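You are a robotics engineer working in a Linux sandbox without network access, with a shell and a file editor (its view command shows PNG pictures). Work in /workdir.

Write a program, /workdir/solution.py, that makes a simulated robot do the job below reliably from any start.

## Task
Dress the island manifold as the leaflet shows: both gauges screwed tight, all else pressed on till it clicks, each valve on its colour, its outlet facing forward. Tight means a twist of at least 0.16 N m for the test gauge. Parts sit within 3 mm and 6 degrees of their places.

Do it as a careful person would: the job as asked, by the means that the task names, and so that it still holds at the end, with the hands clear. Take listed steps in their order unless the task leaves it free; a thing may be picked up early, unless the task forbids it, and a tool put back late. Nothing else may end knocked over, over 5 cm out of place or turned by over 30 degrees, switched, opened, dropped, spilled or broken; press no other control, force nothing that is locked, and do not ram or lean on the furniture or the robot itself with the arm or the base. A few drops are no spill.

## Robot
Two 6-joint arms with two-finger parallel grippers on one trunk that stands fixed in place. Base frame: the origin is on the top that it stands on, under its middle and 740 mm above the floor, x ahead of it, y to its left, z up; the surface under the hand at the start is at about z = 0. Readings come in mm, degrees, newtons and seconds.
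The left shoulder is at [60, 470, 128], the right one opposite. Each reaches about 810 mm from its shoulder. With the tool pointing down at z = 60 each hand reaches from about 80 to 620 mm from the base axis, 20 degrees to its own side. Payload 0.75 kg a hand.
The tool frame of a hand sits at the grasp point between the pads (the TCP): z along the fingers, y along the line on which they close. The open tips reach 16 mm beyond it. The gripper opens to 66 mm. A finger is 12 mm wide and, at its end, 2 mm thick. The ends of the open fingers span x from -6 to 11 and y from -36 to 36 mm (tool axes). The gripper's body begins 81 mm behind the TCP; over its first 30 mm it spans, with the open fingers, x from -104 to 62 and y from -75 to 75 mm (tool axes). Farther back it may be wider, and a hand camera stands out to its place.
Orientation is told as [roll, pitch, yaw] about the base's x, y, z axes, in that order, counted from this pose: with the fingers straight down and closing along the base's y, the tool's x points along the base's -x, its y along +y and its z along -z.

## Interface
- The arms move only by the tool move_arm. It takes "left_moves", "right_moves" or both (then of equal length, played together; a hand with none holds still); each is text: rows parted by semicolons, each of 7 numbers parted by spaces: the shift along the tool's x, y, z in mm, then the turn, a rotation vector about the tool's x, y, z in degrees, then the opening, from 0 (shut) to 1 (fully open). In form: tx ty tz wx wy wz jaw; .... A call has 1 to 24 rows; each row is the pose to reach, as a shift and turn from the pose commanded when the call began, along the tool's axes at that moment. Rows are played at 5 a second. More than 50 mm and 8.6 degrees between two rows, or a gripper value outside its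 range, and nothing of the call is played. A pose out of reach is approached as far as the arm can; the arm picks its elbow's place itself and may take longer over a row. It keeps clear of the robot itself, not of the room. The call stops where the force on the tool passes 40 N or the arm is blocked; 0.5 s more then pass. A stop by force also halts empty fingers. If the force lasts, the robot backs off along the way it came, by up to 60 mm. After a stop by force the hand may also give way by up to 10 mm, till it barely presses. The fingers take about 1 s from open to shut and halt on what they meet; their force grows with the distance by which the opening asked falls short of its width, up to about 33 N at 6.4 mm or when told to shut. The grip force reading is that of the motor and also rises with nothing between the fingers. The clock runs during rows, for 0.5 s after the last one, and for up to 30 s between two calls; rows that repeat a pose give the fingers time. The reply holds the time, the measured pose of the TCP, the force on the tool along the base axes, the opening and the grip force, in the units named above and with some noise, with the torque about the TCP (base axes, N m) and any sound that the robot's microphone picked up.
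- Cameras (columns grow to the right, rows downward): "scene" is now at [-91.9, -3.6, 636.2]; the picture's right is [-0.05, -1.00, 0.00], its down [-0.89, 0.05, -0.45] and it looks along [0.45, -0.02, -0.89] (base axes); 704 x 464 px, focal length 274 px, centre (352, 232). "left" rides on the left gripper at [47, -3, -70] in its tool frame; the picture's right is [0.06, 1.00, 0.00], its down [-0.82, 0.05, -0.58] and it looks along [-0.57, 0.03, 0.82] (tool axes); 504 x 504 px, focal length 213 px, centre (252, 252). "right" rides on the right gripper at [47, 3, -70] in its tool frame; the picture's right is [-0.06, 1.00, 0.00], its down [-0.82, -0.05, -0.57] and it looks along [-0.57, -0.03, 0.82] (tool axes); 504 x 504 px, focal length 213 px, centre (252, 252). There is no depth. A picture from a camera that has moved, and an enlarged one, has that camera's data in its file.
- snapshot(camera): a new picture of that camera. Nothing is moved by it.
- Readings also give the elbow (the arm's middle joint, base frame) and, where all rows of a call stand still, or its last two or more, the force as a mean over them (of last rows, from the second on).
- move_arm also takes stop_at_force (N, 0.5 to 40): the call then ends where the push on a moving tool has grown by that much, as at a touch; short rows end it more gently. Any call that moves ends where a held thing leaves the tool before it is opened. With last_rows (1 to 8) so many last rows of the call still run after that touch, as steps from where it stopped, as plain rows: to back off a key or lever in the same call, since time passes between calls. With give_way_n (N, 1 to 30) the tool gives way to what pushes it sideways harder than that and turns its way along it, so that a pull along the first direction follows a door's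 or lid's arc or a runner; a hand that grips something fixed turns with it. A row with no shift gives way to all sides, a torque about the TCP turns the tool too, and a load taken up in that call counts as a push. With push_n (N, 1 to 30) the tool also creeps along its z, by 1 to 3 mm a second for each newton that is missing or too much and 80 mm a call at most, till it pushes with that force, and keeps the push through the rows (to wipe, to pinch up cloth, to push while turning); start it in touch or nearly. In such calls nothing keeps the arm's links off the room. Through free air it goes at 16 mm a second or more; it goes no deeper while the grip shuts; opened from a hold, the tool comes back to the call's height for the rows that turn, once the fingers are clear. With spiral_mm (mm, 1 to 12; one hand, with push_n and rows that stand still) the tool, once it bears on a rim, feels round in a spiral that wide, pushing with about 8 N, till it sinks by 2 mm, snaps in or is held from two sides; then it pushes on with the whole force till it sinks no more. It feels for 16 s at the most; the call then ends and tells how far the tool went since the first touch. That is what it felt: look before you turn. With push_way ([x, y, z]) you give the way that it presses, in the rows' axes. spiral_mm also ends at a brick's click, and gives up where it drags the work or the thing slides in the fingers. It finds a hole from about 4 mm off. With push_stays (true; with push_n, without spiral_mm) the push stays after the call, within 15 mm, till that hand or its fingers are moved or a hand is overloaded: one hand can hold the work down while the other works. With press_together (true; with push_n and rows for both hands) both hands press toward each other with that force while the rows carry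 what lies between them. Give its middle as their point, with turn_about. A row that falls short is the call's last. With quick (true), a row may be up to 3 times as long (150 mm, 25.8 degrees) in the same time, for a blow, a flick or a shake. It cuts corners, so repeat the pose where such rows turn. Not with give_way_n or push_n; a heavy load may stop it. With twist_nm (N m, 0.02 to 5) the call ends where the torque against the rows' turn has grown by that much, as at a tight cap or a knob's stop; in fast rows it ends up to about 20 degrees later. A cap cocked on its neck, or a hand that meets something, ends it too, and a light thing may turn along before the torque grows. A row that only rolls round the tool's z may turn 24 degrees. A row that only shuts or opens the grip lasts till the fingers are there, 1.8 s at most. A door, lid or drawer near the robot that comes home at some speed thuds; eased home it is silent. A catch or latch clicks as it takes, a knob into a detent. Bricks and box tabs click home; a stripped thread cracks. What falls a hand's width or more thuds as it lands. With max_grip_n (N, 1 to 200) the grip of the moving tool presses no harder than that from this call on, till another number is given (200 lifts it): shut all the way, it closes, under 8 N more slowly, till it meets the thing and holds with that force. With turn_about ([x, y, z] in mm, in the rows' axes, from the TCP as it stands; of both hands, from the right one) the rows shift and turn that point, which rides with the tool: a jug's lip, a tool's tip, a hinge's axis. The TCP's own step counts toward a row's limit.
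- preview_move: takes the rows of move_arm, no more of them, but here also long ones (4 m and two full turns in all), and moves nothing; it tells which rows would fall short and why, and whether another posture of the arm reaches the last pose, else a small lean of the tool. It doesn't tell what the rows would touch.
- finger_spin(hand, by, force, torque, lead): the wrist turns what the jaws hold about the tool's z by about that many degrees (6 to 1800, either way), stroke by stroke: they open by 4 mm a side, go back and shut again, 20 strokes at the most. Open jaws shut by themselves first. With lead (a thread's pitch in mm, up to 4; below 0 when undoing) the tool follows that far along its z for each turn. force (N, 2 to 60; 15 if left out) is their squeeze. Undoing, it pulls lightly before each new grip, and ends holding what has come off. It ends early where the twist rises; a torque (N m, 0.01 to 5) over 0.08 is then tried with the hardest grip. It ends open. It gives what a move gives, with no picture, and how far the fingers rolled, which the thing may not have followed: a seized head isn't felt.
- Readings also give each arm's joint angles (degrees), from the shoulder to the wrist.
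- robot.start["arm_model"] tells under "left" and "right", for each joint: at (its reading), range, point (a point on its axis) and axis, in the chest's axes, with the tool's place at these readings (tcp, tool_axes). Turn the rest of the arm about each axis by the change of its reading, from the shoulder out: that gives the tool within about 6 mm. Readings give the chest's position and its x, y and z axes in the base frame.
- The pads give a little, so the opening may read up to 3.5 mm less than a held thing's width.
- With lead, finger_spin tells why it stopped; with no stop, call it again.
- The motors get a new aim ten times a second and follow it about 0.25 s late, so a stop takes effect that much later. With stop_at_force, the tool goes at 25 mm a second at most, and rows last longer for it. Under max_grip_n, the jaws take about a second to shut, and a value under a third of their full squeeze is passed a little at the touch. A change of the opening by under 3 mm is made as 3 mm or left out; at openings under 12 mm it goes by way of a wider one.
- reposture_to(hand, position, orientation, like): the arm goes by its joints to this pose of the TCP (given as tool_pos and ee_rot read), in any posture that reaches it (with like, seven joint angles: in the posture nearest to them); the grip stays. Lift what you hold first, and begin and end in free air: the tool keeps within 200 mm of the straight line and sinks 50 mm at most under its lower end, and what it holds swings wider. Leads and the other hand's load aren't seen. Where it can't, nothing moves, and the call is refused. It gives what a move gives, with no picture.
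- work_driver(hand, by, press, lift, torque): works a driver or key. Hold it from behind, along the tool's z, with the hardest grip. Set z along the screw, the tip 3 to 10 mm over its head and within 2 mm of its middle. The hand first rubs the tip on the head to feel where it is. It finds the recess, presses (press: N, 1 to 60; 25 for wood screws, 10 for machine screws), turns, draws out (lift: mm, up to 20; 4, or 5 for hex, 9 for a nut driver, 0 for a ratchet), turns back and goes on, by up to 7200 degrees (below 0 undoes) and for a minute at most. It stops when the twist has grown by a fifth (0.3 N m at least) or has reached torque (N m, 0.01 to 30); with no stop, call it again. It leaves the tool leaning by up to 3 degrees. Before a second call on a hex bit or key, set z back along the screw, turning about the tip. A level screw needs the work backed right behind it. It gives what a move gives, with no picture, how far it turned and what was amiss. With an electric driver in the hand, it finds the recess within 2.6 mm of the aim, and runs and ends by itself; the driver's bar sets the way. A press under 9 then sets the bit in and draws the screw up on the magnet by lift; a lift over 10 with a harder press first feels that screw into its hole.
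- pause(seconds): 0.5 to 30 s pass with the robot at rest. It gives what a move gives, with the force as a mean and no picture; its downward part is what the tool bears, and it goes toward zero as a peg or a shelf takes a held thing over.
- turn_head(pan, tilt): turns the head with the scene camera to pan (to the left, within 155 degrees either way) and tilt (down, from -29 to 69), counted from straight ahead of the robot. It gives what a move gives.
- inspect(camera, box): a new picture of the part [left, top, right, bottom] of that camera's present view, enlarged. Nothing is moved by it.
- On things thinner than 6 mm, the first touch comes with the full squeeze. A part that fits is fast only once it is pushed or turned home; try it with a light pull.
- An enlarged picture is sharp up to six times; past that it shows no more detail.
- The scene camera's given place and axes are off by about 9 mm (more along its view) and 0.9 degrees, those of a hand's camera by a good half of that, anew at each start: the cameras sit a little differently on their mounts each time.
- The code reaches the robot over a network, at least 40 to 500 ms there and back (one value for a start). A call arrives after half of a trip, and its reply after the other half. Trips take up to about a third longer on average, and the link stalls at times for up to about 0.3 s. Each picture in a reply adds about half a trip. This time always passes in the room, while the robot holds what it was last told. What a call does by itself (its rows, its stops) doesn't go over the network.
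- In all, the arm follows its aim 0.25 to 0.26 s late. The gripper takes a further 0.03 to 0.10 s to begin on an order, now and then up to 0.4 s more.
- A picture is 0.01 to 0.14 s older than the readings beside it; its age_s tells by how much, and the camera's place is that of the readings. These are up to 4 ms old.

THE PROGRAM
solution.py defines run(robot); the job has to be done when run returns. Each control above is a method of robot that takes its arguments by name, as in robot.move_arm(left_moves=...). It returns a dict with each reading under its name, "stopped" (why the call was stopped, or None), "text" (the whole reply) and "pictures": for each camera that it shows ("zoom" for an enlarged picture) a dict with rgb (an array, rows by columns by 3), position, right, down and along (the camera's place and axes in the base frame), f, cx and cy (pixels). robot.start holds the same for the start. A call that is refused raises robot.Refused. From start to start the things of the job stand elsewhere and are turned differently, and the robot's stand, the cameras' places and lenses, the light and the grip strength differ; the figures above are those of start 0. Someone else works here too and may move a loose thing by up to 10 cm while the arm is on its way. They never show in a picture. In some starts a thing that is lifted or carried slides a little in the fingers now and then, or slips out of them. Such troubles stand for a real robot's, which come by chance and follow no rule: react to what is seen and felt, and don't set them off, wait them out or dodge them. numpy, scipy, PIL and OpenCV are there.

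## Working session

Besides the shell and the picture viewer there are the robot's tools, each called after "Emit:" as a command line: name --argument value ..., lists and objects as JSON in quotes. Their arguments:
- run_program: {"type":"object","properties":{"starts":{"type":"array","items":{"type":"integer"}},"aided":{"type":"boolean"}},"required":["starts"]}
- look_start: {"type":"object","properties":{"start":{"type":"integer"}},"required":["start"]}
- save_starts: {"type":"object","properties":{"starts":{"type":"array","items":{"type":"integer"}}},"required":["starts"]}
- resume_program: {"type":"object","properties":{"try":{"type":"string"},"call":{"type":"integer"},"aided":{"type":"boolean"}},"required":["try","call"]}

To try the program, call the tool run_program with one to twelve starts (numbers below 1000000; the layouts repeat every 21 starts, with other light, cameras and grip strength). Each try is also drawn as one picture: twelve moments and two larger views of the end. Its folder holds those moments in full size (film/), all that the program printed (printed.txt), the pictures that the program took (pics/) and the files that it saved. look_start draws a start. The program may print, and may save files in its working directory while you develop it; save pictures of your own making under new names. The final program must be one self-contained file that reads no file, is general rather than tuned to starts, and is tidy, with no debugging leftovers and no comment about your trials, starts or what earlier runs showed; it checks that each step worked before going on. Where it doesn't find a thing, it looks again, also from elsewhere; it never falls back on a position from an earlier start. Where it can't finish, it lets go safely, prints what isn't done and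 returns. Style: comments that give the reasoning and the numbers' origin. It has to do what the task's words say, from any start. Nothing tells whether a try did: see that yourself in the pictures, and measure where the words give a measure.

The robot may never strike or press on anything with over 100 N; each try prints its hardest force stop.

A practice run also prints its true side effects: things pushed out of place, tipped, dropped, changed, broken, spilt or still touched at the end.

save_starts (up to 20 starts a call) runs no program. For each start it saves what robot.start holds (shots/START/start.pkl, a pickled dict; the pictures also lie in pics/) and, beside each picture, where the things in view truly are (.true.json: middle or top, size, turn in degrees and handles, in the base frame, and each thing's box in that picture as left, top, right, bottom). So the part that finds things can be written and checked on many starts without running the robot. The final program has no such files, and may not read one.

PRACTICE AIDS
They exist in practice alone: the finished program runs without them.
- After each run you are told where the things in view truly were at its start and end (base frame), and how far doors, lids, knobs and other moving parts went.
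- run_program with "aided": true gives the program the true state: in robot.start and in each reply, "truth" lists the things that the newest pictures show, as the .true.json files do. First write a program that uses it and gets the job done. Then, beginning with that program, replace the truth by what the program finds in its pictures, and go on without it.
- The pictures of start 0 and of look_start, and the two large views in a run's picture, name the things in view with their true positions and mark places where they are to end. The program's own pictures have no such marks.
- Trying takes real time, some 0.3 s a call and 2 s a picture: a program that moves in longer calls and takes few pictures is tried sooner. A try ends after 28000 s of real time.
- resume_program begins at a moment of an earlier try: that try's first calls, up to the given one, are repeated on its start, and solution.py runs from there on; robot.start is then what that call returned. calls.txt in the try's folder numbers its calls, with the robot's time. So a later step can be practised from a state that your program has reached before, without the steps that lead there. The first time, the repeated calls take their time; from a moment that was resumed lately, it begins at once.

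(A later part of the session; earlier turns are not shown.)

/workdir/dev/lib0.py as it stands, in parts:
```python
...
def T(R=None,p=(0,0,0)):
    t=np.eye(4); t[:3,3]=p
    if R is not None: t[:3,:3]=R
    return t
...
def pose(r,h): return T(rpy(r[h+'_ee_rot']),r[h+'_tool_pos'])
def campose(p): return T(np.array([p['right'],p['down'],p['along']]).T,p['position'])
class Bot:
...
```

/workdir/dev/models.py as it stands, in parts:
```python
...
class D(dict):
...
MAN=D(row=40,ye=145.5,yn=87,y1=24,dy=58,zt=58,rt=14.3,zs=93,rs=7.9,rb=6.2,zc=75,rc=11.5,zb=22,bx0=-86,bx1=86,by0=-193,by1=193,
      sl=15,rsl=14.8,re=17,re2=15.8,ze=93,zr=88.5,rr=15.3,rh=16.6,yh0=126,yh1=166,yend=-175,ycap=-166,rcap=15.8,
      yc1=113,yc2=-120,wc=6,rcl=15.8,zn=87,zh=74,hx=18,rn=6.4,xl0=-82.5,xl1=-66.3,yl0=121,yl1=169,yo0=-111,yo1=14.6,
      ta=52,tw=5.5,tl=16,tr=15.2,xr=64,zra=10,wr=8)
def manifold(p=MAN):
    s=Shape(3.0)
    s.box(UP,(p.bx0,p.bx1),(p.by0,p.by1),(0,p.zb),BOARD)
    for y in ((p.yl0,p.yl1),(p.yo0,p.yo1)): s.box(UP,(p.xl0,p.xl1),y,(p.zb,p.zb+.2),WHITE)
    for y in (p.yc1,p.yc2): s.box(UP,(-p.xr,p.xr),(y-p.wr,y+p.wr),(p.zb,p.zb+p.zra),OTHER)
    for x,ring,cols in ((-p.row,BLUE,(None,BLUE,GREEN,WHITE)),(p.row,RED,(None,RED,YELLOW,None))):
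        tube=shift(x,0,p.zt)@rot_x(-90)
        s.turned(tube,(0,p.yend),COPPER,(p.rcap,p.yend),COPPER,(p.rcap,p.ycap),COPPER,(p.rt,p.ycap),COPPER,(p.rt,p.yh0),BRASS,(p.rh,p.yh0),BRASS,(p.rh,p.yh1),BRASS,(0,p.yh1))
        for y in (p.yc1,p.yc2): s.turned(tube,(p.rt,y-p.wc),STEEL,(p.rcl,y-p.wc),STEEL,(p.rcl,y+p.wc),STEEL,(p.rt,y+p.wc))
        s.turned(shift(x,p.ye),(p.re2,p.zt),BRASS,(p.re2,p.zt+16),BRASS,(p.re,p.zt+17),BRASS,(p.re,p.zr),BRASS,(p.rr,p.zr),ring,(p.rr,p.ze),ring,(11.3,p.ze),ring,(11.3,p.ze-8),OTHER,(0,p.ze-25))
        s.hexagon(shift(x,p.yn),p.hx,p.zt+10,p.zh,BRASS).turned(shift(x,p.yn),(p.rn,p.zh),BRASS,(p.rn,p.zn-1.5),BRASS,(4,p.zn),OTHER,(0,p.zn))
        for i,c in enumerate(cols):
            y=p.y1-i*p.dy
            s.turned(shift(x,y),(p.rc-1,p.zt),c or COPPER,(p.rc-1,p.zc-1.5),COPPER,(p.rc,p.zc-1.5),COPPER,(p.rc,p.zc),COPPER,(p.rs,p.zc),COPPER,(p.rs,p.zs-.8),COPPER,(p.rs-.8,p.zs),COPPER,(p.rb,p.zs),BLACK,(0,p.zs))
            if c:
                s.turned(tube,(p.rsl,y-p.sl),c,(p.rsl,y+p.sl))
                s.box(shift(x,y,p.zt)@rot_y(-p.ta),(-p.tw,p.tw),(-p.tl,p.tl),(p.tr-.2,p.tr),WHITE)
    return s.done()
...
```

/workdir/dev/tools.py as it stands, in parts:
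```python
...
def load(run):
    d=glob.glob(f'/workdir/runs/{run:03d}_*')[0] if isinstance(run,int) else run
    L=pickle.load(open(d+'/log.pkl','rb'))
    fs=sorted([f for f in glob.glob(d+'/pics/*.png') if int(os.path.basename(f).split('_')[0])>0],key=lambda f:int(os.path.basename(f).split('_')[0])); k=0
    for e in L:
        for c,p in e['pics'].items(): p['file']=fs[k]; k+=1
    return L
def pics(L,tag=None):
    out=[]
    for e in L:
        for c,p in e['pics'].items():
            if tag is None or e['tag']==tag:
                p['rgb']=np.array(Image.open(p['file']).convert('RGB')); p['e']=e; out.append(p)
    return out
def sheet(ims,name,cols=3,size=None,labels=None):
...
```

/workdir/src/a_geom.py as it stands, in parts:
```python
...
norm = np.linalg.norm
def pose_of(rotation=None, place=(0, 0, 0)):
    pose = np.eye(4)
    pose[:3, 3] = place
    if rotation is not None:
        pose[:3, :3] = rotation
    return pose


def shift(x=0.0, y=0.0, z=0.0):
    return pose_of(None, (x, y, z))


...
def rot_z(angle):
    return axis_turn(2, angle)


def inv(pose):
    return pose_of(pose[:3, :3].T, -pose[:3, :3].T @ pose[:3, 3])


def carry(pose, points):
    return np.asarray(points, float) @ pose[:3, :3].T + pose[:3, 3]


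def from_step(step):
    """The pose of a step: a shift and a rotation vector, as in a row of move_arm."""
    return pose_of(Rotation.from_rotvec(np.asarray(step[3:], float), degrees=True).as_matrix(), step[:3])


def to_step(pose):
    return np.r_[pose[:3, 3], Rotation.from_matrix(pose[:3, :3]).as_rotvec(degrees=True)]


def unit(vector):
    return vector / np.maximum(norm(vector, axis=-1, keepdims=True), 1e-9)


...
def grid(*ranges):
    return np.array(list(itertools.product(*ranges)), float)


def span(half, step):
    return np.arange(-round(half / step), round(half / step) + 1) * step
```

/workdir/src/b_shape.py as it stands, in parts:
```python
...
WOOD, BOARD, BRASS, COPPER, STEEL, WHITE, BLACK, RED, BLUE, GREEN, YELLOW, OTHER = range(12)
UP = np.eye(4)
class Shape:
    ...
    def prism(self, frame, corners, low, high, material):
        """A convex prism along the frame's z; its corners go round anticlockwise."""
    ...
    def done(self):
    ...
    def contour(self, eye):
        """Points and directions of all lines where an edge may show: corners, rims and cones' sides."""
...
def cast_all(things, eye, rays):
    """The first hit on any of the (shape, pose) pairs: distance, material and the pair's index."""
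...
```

```bash
cd /workdir/src && cat > d_see.py <<'EOF'
# --------------------------------------------------------------------------------------------------
# Seeing: a picture's colours are read as materials, and shapes are fitted to it.
# --------------------------------------------------------------------------------------------------

WOOD_TINT = np.array([1.0, 0.825, 0.635], np.float32)       # the bench top, measured against the leaflet's white
BIN_LOW, BIN_STEP, BIN_COUNT = np.array([0.05, 0.0, -2.6]), np.array([0.008, 0.008, 0.15]), np.array([96, 90, 26])


def colour_features(colour):
    """Share of red, share of blue and log brightness. The small floor calms the grain in dark pixels."""
    total = colour.sum(-1) + 0.09
    return np.stack([(colour[..., 0] + 0.03) / total, (colour[..., 2] + 0.03) / total, np.log(total / 2.55)], -1)


def colour_bins(colour):
    cell = np.clip(((colour_features(colour) - BIN_LOW) / BIN_STEP).astype(np.int32), 0, BIN_COUNT - 1)
    return (cell[..., 0] * BIN_COUNT[1] + cell[..., 1]) * BIN_COUNT[2] + cell[..., 2]


def likelihood_table():
    """Log likelihood of each colour bin under each material. WOOD and OTHER stand for any background."""
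    centres = BIN_LOW + (np.indices(BIN_COUNT).reshape(3, -1).T + 0.5) * BIN_STEP
    density = np.zeros((OTHER + 1, len(centres)))
    for material, weight, *numbers in COLOURS:
        a, b, c = ((centres - numbers[:3]) / numbers[3:6]).T
        tie = numbers[6]
        square = (a * a - 2 * tie * a * b + b * b) / (1 - tie * tie) + c * c
        density[material] += weight * np.exp(-square / 2) / (15.75 * np.prod(numbers[3:6]) * np.sqrt(1 - tie * tie))
    clutter = density[:OTHER].mean(0)
    density[WOOD] = density[OTHER] = 0.75 * density[WOOD] + 0.1 * density[BOARD] + 0.08 * density[BLACK] + 0.07 * clutter
    return np.log(density + 0.15).astype(np.float32)


LIKELIHOOD = likelihood_table()
EVIDENCE = np.clip(LIKELIHOOD - LIKELIHOOD[WOOD], -2, 2) / 2     # for a material against the background, -1 to 1


def camera_pose(picture):
    axes = np.array([picture["right"], picture["down"], picture["along"]], float).T
    return pose_of(Rotation.from_matrix(axes).as_matrix(), picture["position"])


class View:
    """A picture, where it was taken from, and the robot's own parts that may stand in it."""

    def __init__(self, picture, pose, wood_rgb, screens=()):
        self.pose, self.screens = pose, list(screens)
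        self.focal, self.centre = picture["f"], np.array([picture["cx"], picture["cy"]]) - 0.5
        self.colour = cv2.GaussianBlur(picture["rgb"].astype(np.float32), (0, 0), 0.7) * (WOOD_TINT / np.float32(wood_rgb))
        self.size = np.array(self.colour.shape[1::-1])
        self.bins = colour_bins(self.colour)

    @property
    def eye(self):
        return self.pose[:3, 3]

    def project(self, points):
        local = (points - self.eye) @ self.pose[:3, :3]
        return self.focal * local[..., :2] / np.maximum(local[..., 2:], 1e-3) + self.centre

    def rays(self, pixels):
        return unit(np.c_[(pixels - self.centre) / self.focal, np.ones(len(pixels))]) @ self.pose[:3, :3].T

    def holds(self, pixels, margin=0):
        return np.all((pixels >= margin) & (pixels <= self.size - 1 - margin), -1)

    def bins_at(self, pixels):
        cell = np.clip(pixels + 0.5, 0, self.size - 1).astype(int)
        return self.bins[cell[..., 1], cell[..., 0]]

    def on_level(self, pixels, height):
        rays = self.rays(pixels)
        return self.eye + rays * (height - self.eye[2]) / np.minimum(rays[:, 2:], -1e-3)

    def per_mm(self, point):
        return self.focal / max((point - self.eye) @ self.pose[:3, 2], 20)


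def placed(group, pose):
    return [(shape, pose @ local) for shape, local in group]


def expected_edges(things, view, others):
    """Where edges between two materials should show: points, picture normals and both materials."""
    points, ways = [], []
    for shape, pose in things:
        local, way = shape.contour(carry(inv(pose), view.eye))
        points.append(carry(pose, local))
        ways.append(way @ pose[:3, :3].T * shape.spacing)
    points, ways = np.concatenate(points), np.concatenate(ways)
    pixels = view.project(points)
    along = view.project(points + ways) - pixels
    # Samples closer than 3 px tell nothing new: thin them out evenly.
    keep = view.holds(pixels, 4) & (np.arange(len(points)) * 0.618034 % 1 < norm(along, axis=1) / 3)
    points, pixels, normals = points[keep], pixels[keep], unit(along[keep] @ [[0, 1], [-1, 0]])
    beside = pixels[:, None] + normals[:, None] * np.array([-2.2, -0.6, 0.6, 2.2])[:, None]
    hits = cast_all(things + others + view.screens, view.eye, view.rays(beside.reshape(-1, 2)))
    depth, material, owner = (values.reshape(-1, 4) for values in hits)
    material[material == OTHER] = WOOD
    front = np.where(depth[:, 1] < depth[:, 2], 1, 2)[:, None]
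    distance = norm(points - view.eye, axis=1)
    shows = ((np.abs(np.take_along_axis(depth, front, 1)[:, 0] - distance) < 2 + 6 * np.sqrt(distance / view.focal))
             & (np.take_along_axis(owner, front, 1)[:, 0] < len(things)) & (depth.min(1) > distance - 14)
             & (material[:, 0] == material[:, 1]) & (material[:, 2] == material[:, 3]) & (material[:, 1] != material[:, 2]))
    return points[shows], normals[shows], material[shows, 1:3]


def find_edges(view, pixels, normals, materials, reach):
    """Search up to reach px along each normal for a colour step between the two materials; NaN for none."""
    steps = np.arange(-reach - 3, reach + 4)
    line = pixels[:, None] + normals[:, None] * steps[:, None]
    aside = (normals @ [[0, 1.2], [-1.2, 0]])[:, None]
    colour = sum(cv2.remap(view.colour, np.float32(line + side * aside), None, cv2.INTER_LINEAR,
                           borderMode=cv2.BORDER_REPLICATE) for side in (-1, 0, 1)) / 3
    bins = colour_bins(colour)
    vote = np.clip(LIKELIHOOD[materials[:, :1], bins] - LIKELIHOOD[materials[:, 1:], bins], -2, 2) / 2
    before = (vote[:, :-6] + vote[:, 1:-5]) / 2
    after = (vote[:, 5:-1] + vote[:, 6:]) / 2
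    slope = norm(colour[:, 2:] - colour[:, :-2], axis=2)
    left, here, right = slope[:, 1:-3], slope[:, 2:-2], slope[:, 3:-1]
    score = before - after + here / (here.max(1, keepdims=True) + 0.02) - 0.7 * (steps[3:-3] / reach) ** 2
    score[(here < left) | (here < right) | (here < 0.04) | (before - after < 0.7)] = -np.inf
    rows, best = np.arange(len(pixels)), score.argmax(1)
    left, here, right = left[rows, best], here[rows, best], right[rows, best]
    offset = best - reach + 0.5 * (left - right) / np.minimum(left - 2 * here + right, -1e-6)
    return np.where(np.isfinite(score[rows, best]), offset, np.nan)


class Fit:
    """pose; share of the expected edges that were found in place; their number; the step's covariance."""

    def __init__(self, pose, share, count, covariance):
        self.pose, self.share, self.count, self.covariance = pose, share, count, covariance

    @property
    def doubt(self):
        return np.sqrt(np.diag(self.covariance))


def fit_edges(group, pose, views, others, frame, sigma, reaches, centre=None):
    """Move a rigid group of shapes from pose till its edges lie on those in the views.

    The group is expected at centre (pose if left out), give or take sigma: three shifts along and three
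    turns about the axes of frame. reaches are the search lengths of the rounds, in mm at the group."""
    centre = pose if centre is None else centre
    step = to_step(inv(frame) @ pose @ inv(centre) @ frame)
    prior = np.diag(1 / np.square(sigma, dtype=float))
    information, share, count = prior, 0.0, 0
    for reach_mm in reaches:
        found, expected = [], 0
        for view in views:
            points, normals, materials = expected_edges(placed(group, pose), view, others)
            if len(points) < 6:
                continue
            pixels = view.project(points)
            scale = view.focal / np.median(norm(points - view.eye, axis=1))
            reach = int(np.clip(np.ceil(reach_mm * scale), 2, 40))
            offset = find_edges(view, pixels, normals, materials, reach)
            hit = np.isfinite(offset)
            expected += len(points)
            # An edge is good to half a pixel, and the shapes to 0.12 mm.
            found.append((view, carry(inv(pose), points[hit]), normals[hit], np.sum(pixels * normals, 1)[hit] + offset[hit],
                          np.hypot(0.5, 0.12 * scale), reach))
        if not expected:
            break
        for tighten in (2, 3, 5, 8):
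            moved = frame @ from_step(step)
            information, pull, count = prior.copy(), -prior @ step, 0
            for view, local, normals, target, noise, reach in found:
                points = carry(pose, local)
                miss = target - np.sum(view.project(points) * normals, 1)
                seen = (points - view.eye) @ view.pose[:3, :3]
                slope = np.c_[normals, -np.sum(normals * seen[:, :2], 1) / seen[:, 2]] * view.focal / seen[:, 2:]
                slope = slope @ view.pose[:3, :3].T @ frame[:3, :3]
                jacobian = np.c_[slope, np.radians(np.cross((points - moved[:3, 3]) @ frame[:3, :3], slope))]
                width = max(reach / tighten, 1.3 * noise)
                # Neighbouring samples err alike: count about four as one.
                weight = 1 / (1 + (miss / width) ** 2) ** 2 / (4 * noise ** 2)
                information += jacobian.T @ (jacobian * weight[:, None])
                pull += jacobian.T @ (weight * miss)
                count += np.sum(np.abs(miss) < 2.5 * noise)
            step = step + np.linalg.solve(information, pull)
            pose = frame @ from_step(step) @ inv(frame) @ centre
        share = count / expected
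    return Fit(pose, share, count, np.linalg.inv(information))


def surface_samples(things, view, others=(), number=500):
    """Points spread evenly over the things' outline in the view, their materials and the mm2 that each stands for."""
    shape, pose = things[0]
    middle = carry(pose, shape.middle)
    way = unit(middle - view.eye)
    across = unit(np.cross(way, view.pose[:3, 1]))
    pitch = 2.2 * shape.radius / np.sqrt(number)
    cells = grid(span(1.1 * shape.radius, pitch), span(1.1 * shape.radius, pitch))
    rays = unit(middle + cells[:, :1] * across + cells[:, 1:] * np.cross(way, across) - view.eye)
    depth, material, owner = cast_all(things + list(others), view.eye, rays)
    keep = (owner >= 0) & (owner < len(things)) & (material != OTHER)
    return view.eye + rays[keep] * depth[keep, None], material[keep], pitch ** 2


def evidence(view, points, materials, hidden=None):
    """For each point, how much its pixel speaks for its material; 0 where it can't be seen."""
    pixels = view.project(points)
    votes = EVIDENCE[materials, view.bins_at(pixels)] * view.holds(pixels)
    if hidden is not None:
        cell = np.clip(pixels + 0.5, 0, view.size - 1).astype(int)
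        votes = votes * ~hidden[cell[..., 1], cell[..., 0]]
    return votes


EOF
cd ../dev; cat > col0.py <<'EOF'
COLOURS=[(WOOD,1,.407,.258,-.1,.014,.014,.35,-.7),(BOARD,1,.446,.21,.0,.015,.018,.35,-.7),(BRASS,1,.51,.115,-.1,.04,.045,.45,-.7),
(COPPER,1,.55,.17,-.3,.04,.03,.4,-.6),(STEEL,1,.345,.32,0,.02,.02,.45,-.7),(WHITE,1,.34,.325,.35,.015,.018,.3,-.7),(BLACK,1,.35,.32,-1.5,.05,.04,.5,-.5),
(RED,1,.62,.19,-.45,.045,.025,.4,-.8),(BLUE,1,.21,.49,-.1,.04,.05,.45,-.8),(GREEN,1,.25,.28,-.4,.04,.03,.4,0),(YELLOW,1,.5,.09,.05,.03,.035,.3,-.6)]
EOF
cat > eng.py <<'EOF'
import os
_c='col1.py' if os.path.exists('/workdir/dev/col1.py') else 'col0.py'
for f in ('../src/a_geom.py','../src/b_shape.py',_c,'../src/d_see.py','models.py'): exec(open(os.path.join('/workdir/dev',f)).read())
from tools import *
import lib0, time
np.set_printoptions(suppress=True,precision=2,linewidth=170)
def overlay(view,things,others=[],k=2,rgb=None,reach=3):
    im=np.clip(view.colour*150,0,255).astype(np.uint8)
    im=cv2.resize(im,None,fx=k,fy=k,interpolation=cv2.INTER_CUBIC)
    P,n,m=expected_edges(things,view,others)
    if len(P):
        u=view.project(P); o=find_edges(view,u,n,m,reach)
        for a,b in zip(u,o): cv2.circle(im,tuple(((a+.5)*k*16-8).astype(int).tolist()),14,(0,255,0) if abs(b)<1.3 else ((255,0,255) if np.isfinite(b) else (0,255,255)),-1,cv2.LINE_AA,4)
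    return im
def fingers(tool,gap):
    s=Shape(50)
    for g in (-1,1):
        # frame: z along tool x
        F=pose_of(np.array([[0,0,1.],[g,0,0],[0,g,0]]))
        c=[(gap/2-1.5,19*g),(gap/2-1.5,-80*g),(gap/2+38,-80*g),(gap/2+5,19*g)]
        s.prism(F,c if g>0 else c[::-1],-10,14,OTHER)
    return [(s.done(),tool)]
def locate(group,pose,view,half=(7,7,7),stepa=1.75):
    # coarse search over turns of the camera
    P,m,_=surface_samples(placed(group,pose),view,view.screens,6000)
    k=(m!=BOARD)&view.holds(view.project(P),-60); P,m=P[k],m[k]
    G=grid(*[span(h,stepa) for h in half]); Rm=Rotation.from_rotvec(G,degrees=True).as_matrix()
    loc=(P-view.eye)@view.pose[:3,:3]
    Q=np.einsum('hij,nj->hni',Rm,loc)@view.pose[:3,:3].T+view.eye
    sc=evidence(view,Q,m).sum(1); i=sc.argmax()
    return view.pose@pose_of(Rm[i])@inv(view.pose)@pose
EOF
cat > t1.py <<'EOF'
from eng import *
M=manifold(); G=[(M,UP)]
L=load(5); L6=load(6); TM=shift(321.8,12.1,0)@rot_z(.5)
wood={'left':(165,143,107),'right':(220,185,137),'scene':(143,114,80)}
out=[];ims=[]
for p in pics(L,'man')+pics(L,'cal')+pics(L6,'side')+pics(L6,'side_full'):
    h=p['e']['args']['camera']; st=p['e']['state']
    v=View(p,camera_pose(p),wood[h],[] if h=='scene' else fingers(lib0.pose(st,h),66))
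    t0=time.time()
    c=locate(G,TM,v) if h!='scene' else TM; t1=time.time()
    F=TM@shift(z=60)
    f=fit_edges(G,c,[v],[],F,[15,15,15,5,5,5],[12,8,5,3,2,1.5,1.5],centre=TM)
    print(h,'%.2f %d'%(f.share,f.count),to_step(inv(F)@f.pose@inv(TM)@F),'%.2f %.2f'%(t1-t0,time.time()-t1))
    out.append((p['file'],{k:x for k,x in p.items() if k not in('e',)},h,st,f.pose,f.share,p['e']['tag'],p['e']['cmd'])); ims.append(overlay(v,placed(G,f.pose),k=1))
pickle.dump(out,open('man1.pkl','wb'))
sheet([ims[i] for i in (3,5,25,47,50,52)],'a',3)
EOF
python3 t1.py | awk 'NR%3==0'
```

```text
scene 0.27 346 [ 6.03 -1.08 -8.29 -0.88  1.03 -0.49] 0.00 0.72
left 0.50 610 [-8.62 -8.68 -3.57 -2.52  4.53 -0.99] 0.24 1.07
left 0.47 479 [-3.45  1.86  1.47 -0.78  2.89 -0.24] 0.17 0.97
left 0.44 544 [-7.   -7.94 -2.63 -2.75  3.99 -0.27] 0.19 0.78
left 0.43 575 [-2.61 -4.1  -1.21 -2.26  3.61  0.48] 0.17 0.61
left 0.50 491 [-14.2    2.17 -21.75   0.97  -0.49   0.8 ] 0.12 0.64
left 0.53 321 [-5.65  4.12 -5.26  0.44  5.03 -0.18] 0.11 0.85
left 0.51 727 [-5.72 -6.19  2.19 -2.37  3.27  0.  ] 0.12 0.61
right 0.46 517 [-6.9   2.25  7.05  1.74  3.12 -1.62] 0.20 0.87
right 0.48 651 [ -7.67 -10.41   8.52   2.46   3.34  -1.9 ] 0.39 0.87
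right 0.45 472 [-12.5   -4.09   1.79   1.86   1.73  -1.88] 0.19 0.85
right 0.50 589 [-8.03 -7.46  8.78  2.36  2.51 -2.11] 0.24 0.89
right 0.51 690 [-4.82 -2.39 11.88  2.23  2.34 -1.87] 0.19 0.80
right 0.43 431 [ -0.83 -10.4    8.03   1.77   2.54  -2.07] 0.22 0.88
right 0.48 536 [-6.49 -8.68 11.03  2.21  3.24 -1.85] 0.23 0.73
left 0.23 139 [-15.88   9.38 -19.2    3.16   4.53   1.19] 0.21 0.45
right 0.29 268 [-15.48 -11.39  -5.22   1.36   0.88  -2.12] 0.14 0.64
left 0.32 443 [-10.65   8.1  -17.07  -1.84   5.55  -0.17] 0.32 0.80
right 0.37 529 [-10.31 -12.6   -9.59  -0.5   -3.39  -2.82] 0.22 0.86
```

View /workdir/pics/a.png

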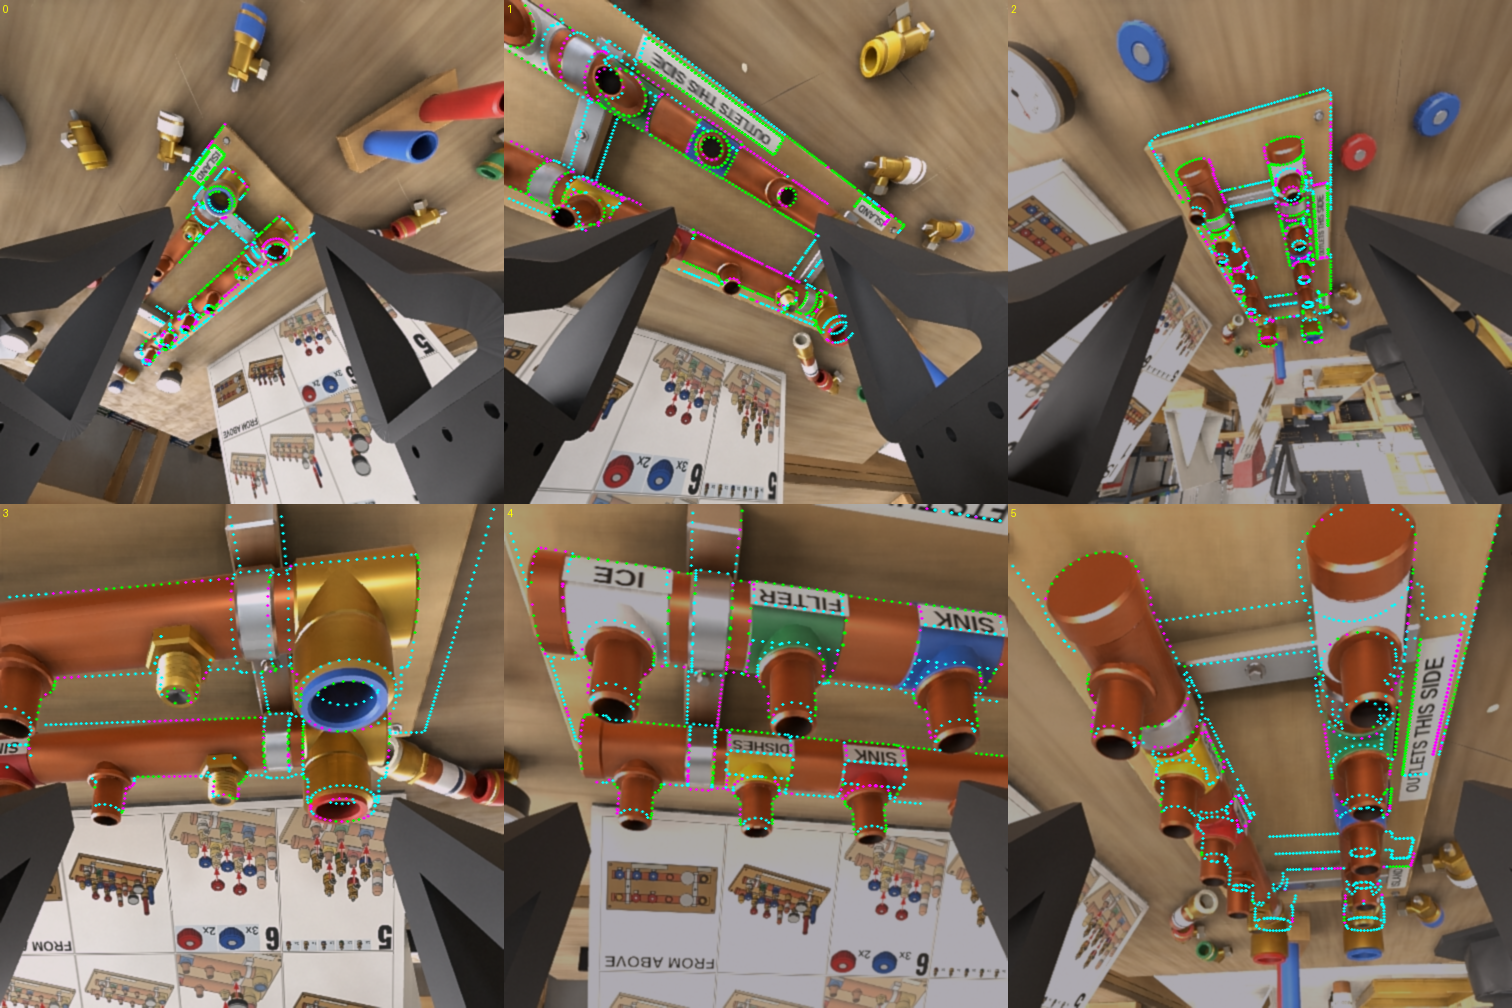

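```bash
cd /workdir/dev; sed -i 's/(0,p.zb),BOARD)/(0,p.zb),OTHER)/' models.py; cat >> eng.py <<'EOF'
from scipy.spatial import cKDTree
def param_ba(build,par,fixed,views,poses,reaches,frame_h=0,psig=3.0,pose_sig=(30,30,30,10,10,10),others=None,verbose=True):
    par=D({k:v+(0 if k in fixed else 1.234e-3) for k,v in par.items()}); free=[k for k in par if k not in fixed]; poses=[p.copy() for p in poses]
    for reach_mm in reaches:
        S=build(par); SP=[build(D({**par,k:par[k]+1e-5})) for k in free]
        H=np.eye(len(free))/psig**2; g=np.zeros(len(free)); tot=[];cache=[]
        for i,v in enumerate(views):
            oth=others[i] if others else []
            poses[i]=fit_edges([(S,UP)],poses[i],[v],oth,poses[i]@shift(z=frame_h),pose_sig,[reach_mm]).pose; pose=poses[i]
            P,n,m=expected_edges([(S,pose)],v,oth)
            if len(P)<10: continue
            u=v.project(P); sc=v.focal/np.median(norm(P-v.eye,axis=1)); R=int(np.clip(np.ceil(reach_mm*sc),2,40))
            o=find_edges(v,u,n,m,R); k=np.isfinite(o); tot.append(np.mean(np.abs(o)<1)); P,n,o,u=P[k],n[k],o[k],u[k]
            eye=carry(inv(pose),v.eye); A=S.contour(eye)[0]; idx=cKDTree(A).query(carry(inv(pose),P))[1]
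            J=[]
            for s in SP:
                B=s.contour(eye)[0]
                J.append(np.sum((v.project(carry(pose,B[idx]))-u)*n,1)/1e-5 if len(B)==len(A) else 0*o)
            K=[np.sum((v.project(carry(pose@shift(z=frame_h)@from_step(e*1e-4)@shift(z=-frame_h),A[idx]))-u)*n,1)/1e-4 for e in np.eye(6)]
            J=np.clip(np.array(J).T,-50,50);K=np.array(K).T; w=1/(1+(o/max(R/2.5,.8))**2)/(.25+(.1*sc)**2)
            KK=K.T@(K*w[:,None])+np.diag(1/np.square(pose_sig)); JK=J.T@(K*w[:,None])
            H+=J.T@(J*w[:,None])-JK@np.linalg.solve(KK,JK.T); g+=J.T@(w*o)-JK@np.linalg.solve(KK,K.T@(w*o)); cache.append((i,KK,JK,K.T@(w*o)))
        d=np.linalg.solve(H,g)
        for k,x in zip(free,d): par[k]+=x
        for i,KK,JK,b in cache: poses[i]=poses[i]@shift(z=frame_h)@from_step(np.linalg.solve(KK,b-JK.T@d))@shift(z=-frame_h)
        if verbose: print(reach_mm,'%.3f'%np.mean(tot),'max step %.2f'%np.abs(d).max(),flush=True)
    sd=np.sqrt(np.diag(np.linalg.inv(H)))
    print('D('+','.join('%s=%.2f'%kv for kv in par.items())+')'); print('weak:',[k for k,s in zip(free,sd) if s>.3])
    return par,poses
EOF
cat > t2.py <<'EOF'
from eng import *
wood={'left':(165,143,107),'right':(220,185,137),'scene':(143,114,80)}
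O=pickle.load(open('man1.pkl','rb')); idx=[0,1,2]+list(range(3,47,3))+list(range(47,59))
V=[View(o[1],camera_pose(o[1]),wood[o[2]],[] if o[2]=='scene' else fingers(lib0.pose(o[3],o[2]),66)) for o in [O[i] for i in idx]]
par,poses=param_ba(manifold,D(MAN,zt=55,zc=73,ze=96,zr=91,zs=94,zb=22),['dy','zb','y1','bx0','bx1','by0','by1','xr','zra','wr'],V,[O[i][4] for i in idx],[6,6,5,4,4,3,3,2,2,1.5,1.5,1,1],60)
pickle.dump((dict(par),idx,poses),open('man2.pkl','wb'))
S=manifold(par)
sheet([overlay(V[i],[(S,poses[i])],k=1) for i in (1,2,18,20,21,23)],'a',3)
EOF
time python3 t2.py
```

```text
6 0.370 max step 9.50
6 0.539 max step 5.69
5 0.684 max step 0.52
4 0.699 max step 0.38
4 0.704 max step 0.15
3 0.708 max step 0.48
3 0.709 max step 0.18
2 0.715 max step 0.33
2 0.713 max step 0.30
1.5 0.715 max step 0.14
1.5 0.713 max step 0.08
1 0.715 max step 0.08
1 0.715 max step 0.08
D(row=40.54,ye=144.41,yn=86.57,y1=24.00,dy=58.00,zt=48.70,rt=13.42,zs=89.15,rs=7.31,rb=5.85,zc=67.84,rc=11.06,zb=22.00,bx0=-86.00,bx1=86.00,by0=-193.00,by1=193.00,sl=15.97,rsl=14.04,re=16.61,re2=15.56,ze=91.04,zr=88.41,rr=14.48,rh=15.66,yh0=129.23,yh1=169.04,yend=-176.36,ycap=-167.65,rcap=14.74,yc1=115.15,yc2=-121.26,wc=6.25,rcl=14.81,zn=81.09,zh=67.77,hx=21.14,rn=7.50,xl0=-83.78,xl1=-67.18,yl0=120.24,yl1=168.71,yo0=-111.47,yo1=14.27,ta=65.05,tw=9.47,tl=16.04,tr=12.72,xr=64.00,zra=10.00,wr=8.00)
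weak: []
real	2m16.577s
user	3m34.589s
sys	0m2.416s
```

View /workdir/pics/a.png

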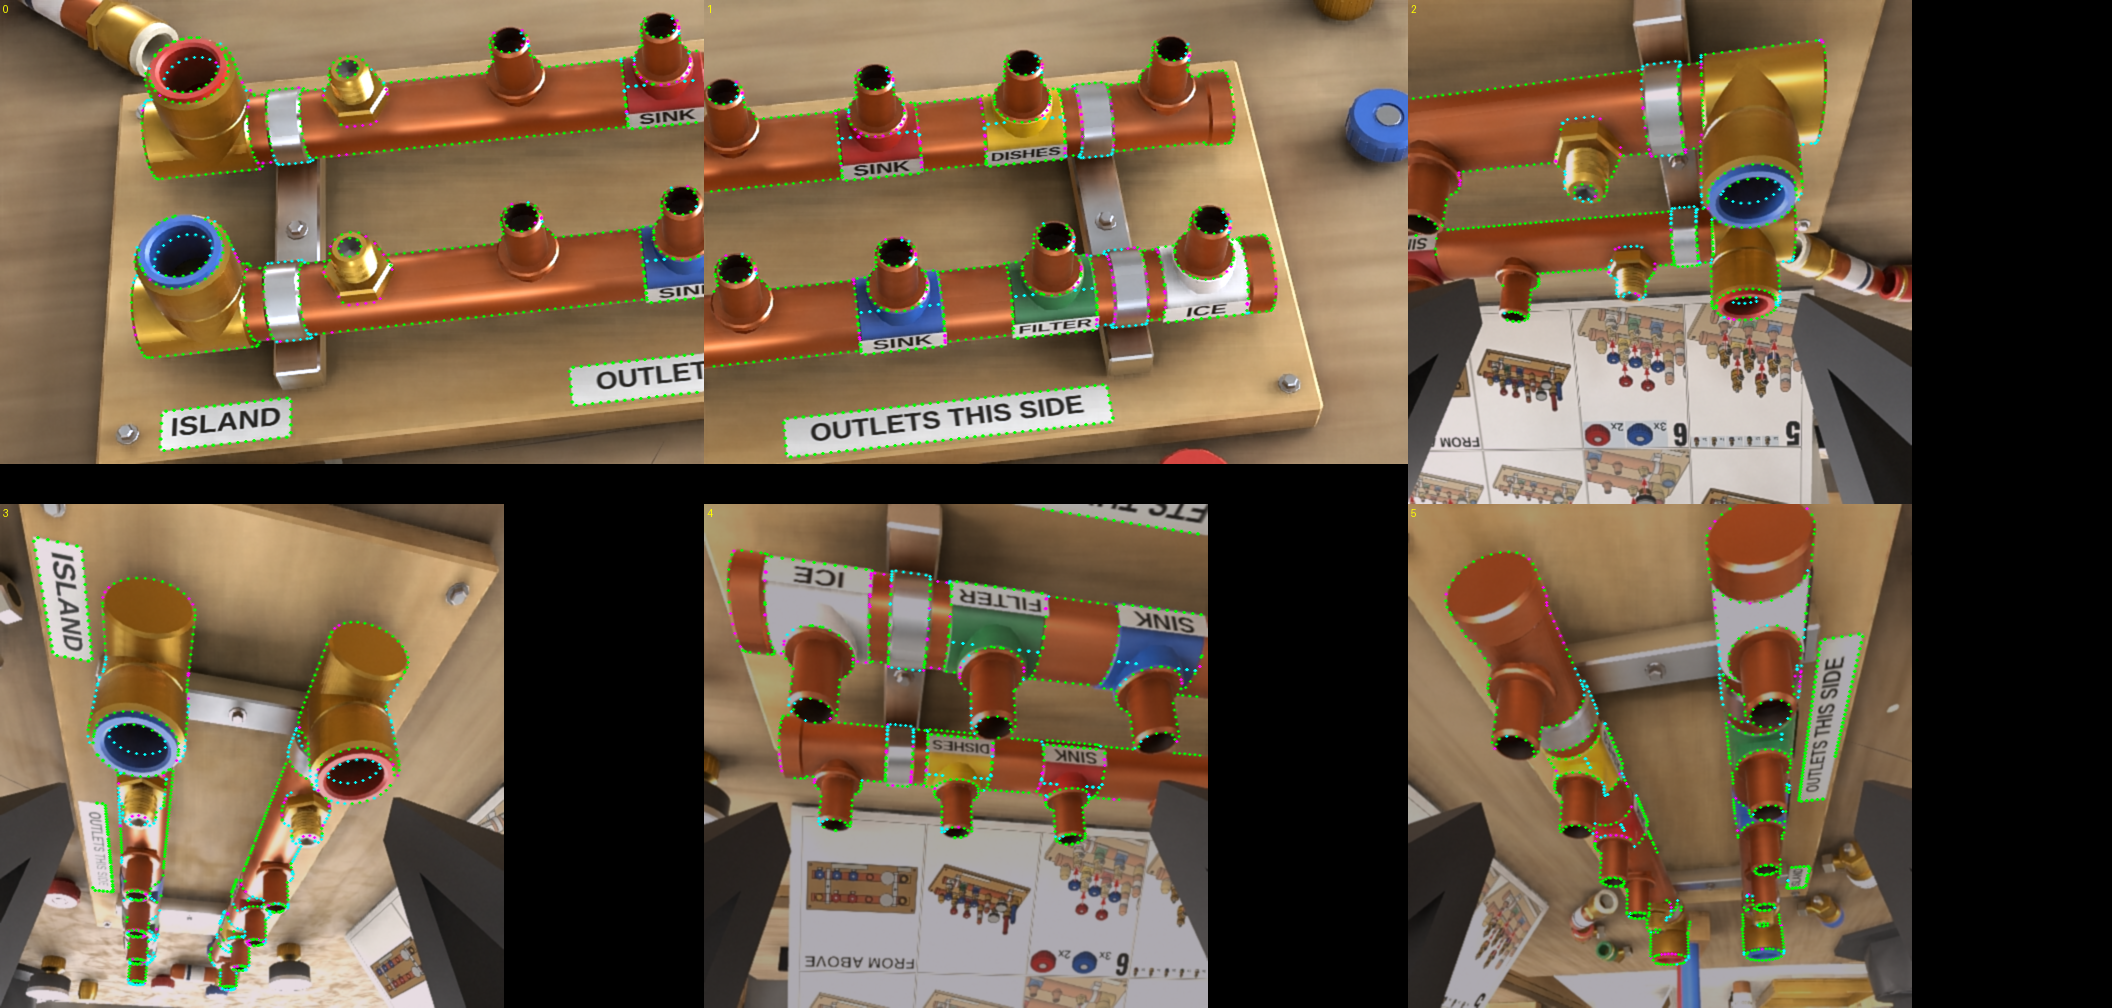

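```bash
cd /workdir/dev; export OMP_NUM_THREADS=1 OPENBLAS_NUM_THREADS=1; python3 - <<'EOF'
import pickle,re
par,idx,poses=pickle.load(open('man2.pkl','rb'))
k=60/58
new={a:(b if a=='ta' else b*k) for a,b in par.items()}
for a in ('ye','yn','y1','yh0','yh1','yend','ycap','yc1','yc2','yl0','yl1','yo0','yo1'): new[a]+=25-24*k
for a in ('zt','zs','zc','zb','ze','zr','zn','zh'): new[a]+=18-22*k
new.update(tw=5.5,tr=14.8,ta=65)
s=open('models.py').read()
s=re.sub(r'MAN=D\(.*?\)\n','MAN=D('+','.join('%s=%.2f'%kv for kv in new.items())+')\n',s,count=1,flags=re.S)
s=s.replace("ring,(11.3,p.ze),ring,(11.3,p.ze-8),OTHER,(0,p.ze-25))","ring,(11.3,p.ze),ring,(0,p.ze-12))")
open('models.py','w').write(s)
EOF
cat > t3.py <<'EOF'
from eng import *
wood={'left':(165,143,107),'right':(220,185,137),'scene':(143,114,80)}
O=pickle.load(open('man1.pkl','rb')); S=manifold(); G=[(S,UP)]
V=[View(o[1],camera_pose(o[1]),wood[o[2]],[] if o[2]=='scene' else fingers(lib0.pose(o[3],o[2]),66)) for o in O]
poses=[]
for o,v in zip(O,V):
    p=o[4].copy(); p[:3,3]=v.eye+(p[:3,3]-v.eye)*60/58; p=p@shift(z=4.7)
    f=fit_edges(G,p,[v],[],p@shift(z=60),[20,20,20,8,8,8],[8,5,3,2,1.5]); poses.append(f.pose); print('%.2f'%f.share,end=' ')
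idx=[0,1,2]+list(range(3,47,4))+list(range(47,59))
par,ps=param_ba(manifold,MAN,['dy','zb','y1','bx0','bx1','by0','by1','xr','zra','wr','tw'],[V[i] for i in idx],[poses[i] for i in idx],[3,2,1.5,1],60)
S=manifold(par); G=[(S,UP)]; out=[]
for o,v,p in zip(O,V,poses):
    f=fit_edges(G,p,[v],[],p@shift(z=60),[20,20,20,8,8,8],[2,1.5,1]); out.append((*o[:4],f.pose,f.share,*o[6:],f.covariance))
pickle.dump(out,open('man3.pkl','wb'))
EOF
python3 t3.py
```

```text
0.73 0.76 0.62 0.69 0.66 0.77 0.72 0.81 0.81 0.77 0.72 0.72 0.72 0.74 0.76 0.75 0.82 0.63 0.65 0.70 0.80 0.76 0.67 0.75 0.81 0.70 0.72 0.74 0.71 0.76 0.77 0.76 0.66 0.82 0.76 0.71 0.74 0.77 0.72 0.65 0.76 0.76 0.75 0.78 0.78 0.76 0.80 0.69 0.60 0.63 0.23 0.30 0.22 0.65 0.73 0.67 0.39 0.38 0.45 3 0.576 max step 8.58
2 0.619 max step 5.94
1.5 0.666 max step 4.42
1 0.712 max step 3.08
D(row=41.97,ye=149.63,yn=89.80,y1=25.00,dy=60.00,zt=45.68,rt=13.89,zs=87.43,rs=7.62,rb=6.07,zc=65.29,rc=11.57,zb=18.00,bx0=-88.97,bx1=88.97,by0=-199.66,by1=199.66,sl=16.42,rsl=14.73,re=17.10,re2=15.96,ze=89.64,zr=86.67,rr=14.96,rh=16.19,yh0=133.94,yh1=175.19,yend=-182.40,ycap=-173.34,rcap=15.21,yc1=119.35,yc2=-125.23,wc=6.52,rcl=15.23,zn=78.75,zh=65.48,hx=21.74,rn=7.79,xl0=-86.71,xl1=-69.51,yl0=124.63,yl1=174.76,yo0=-115.17,yo1=14.94,ta=87.02,tw=5.50,tl=17.03,tr=15.03,xr=66.21,zra=10.34,wr=8.28)
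weak: []
```

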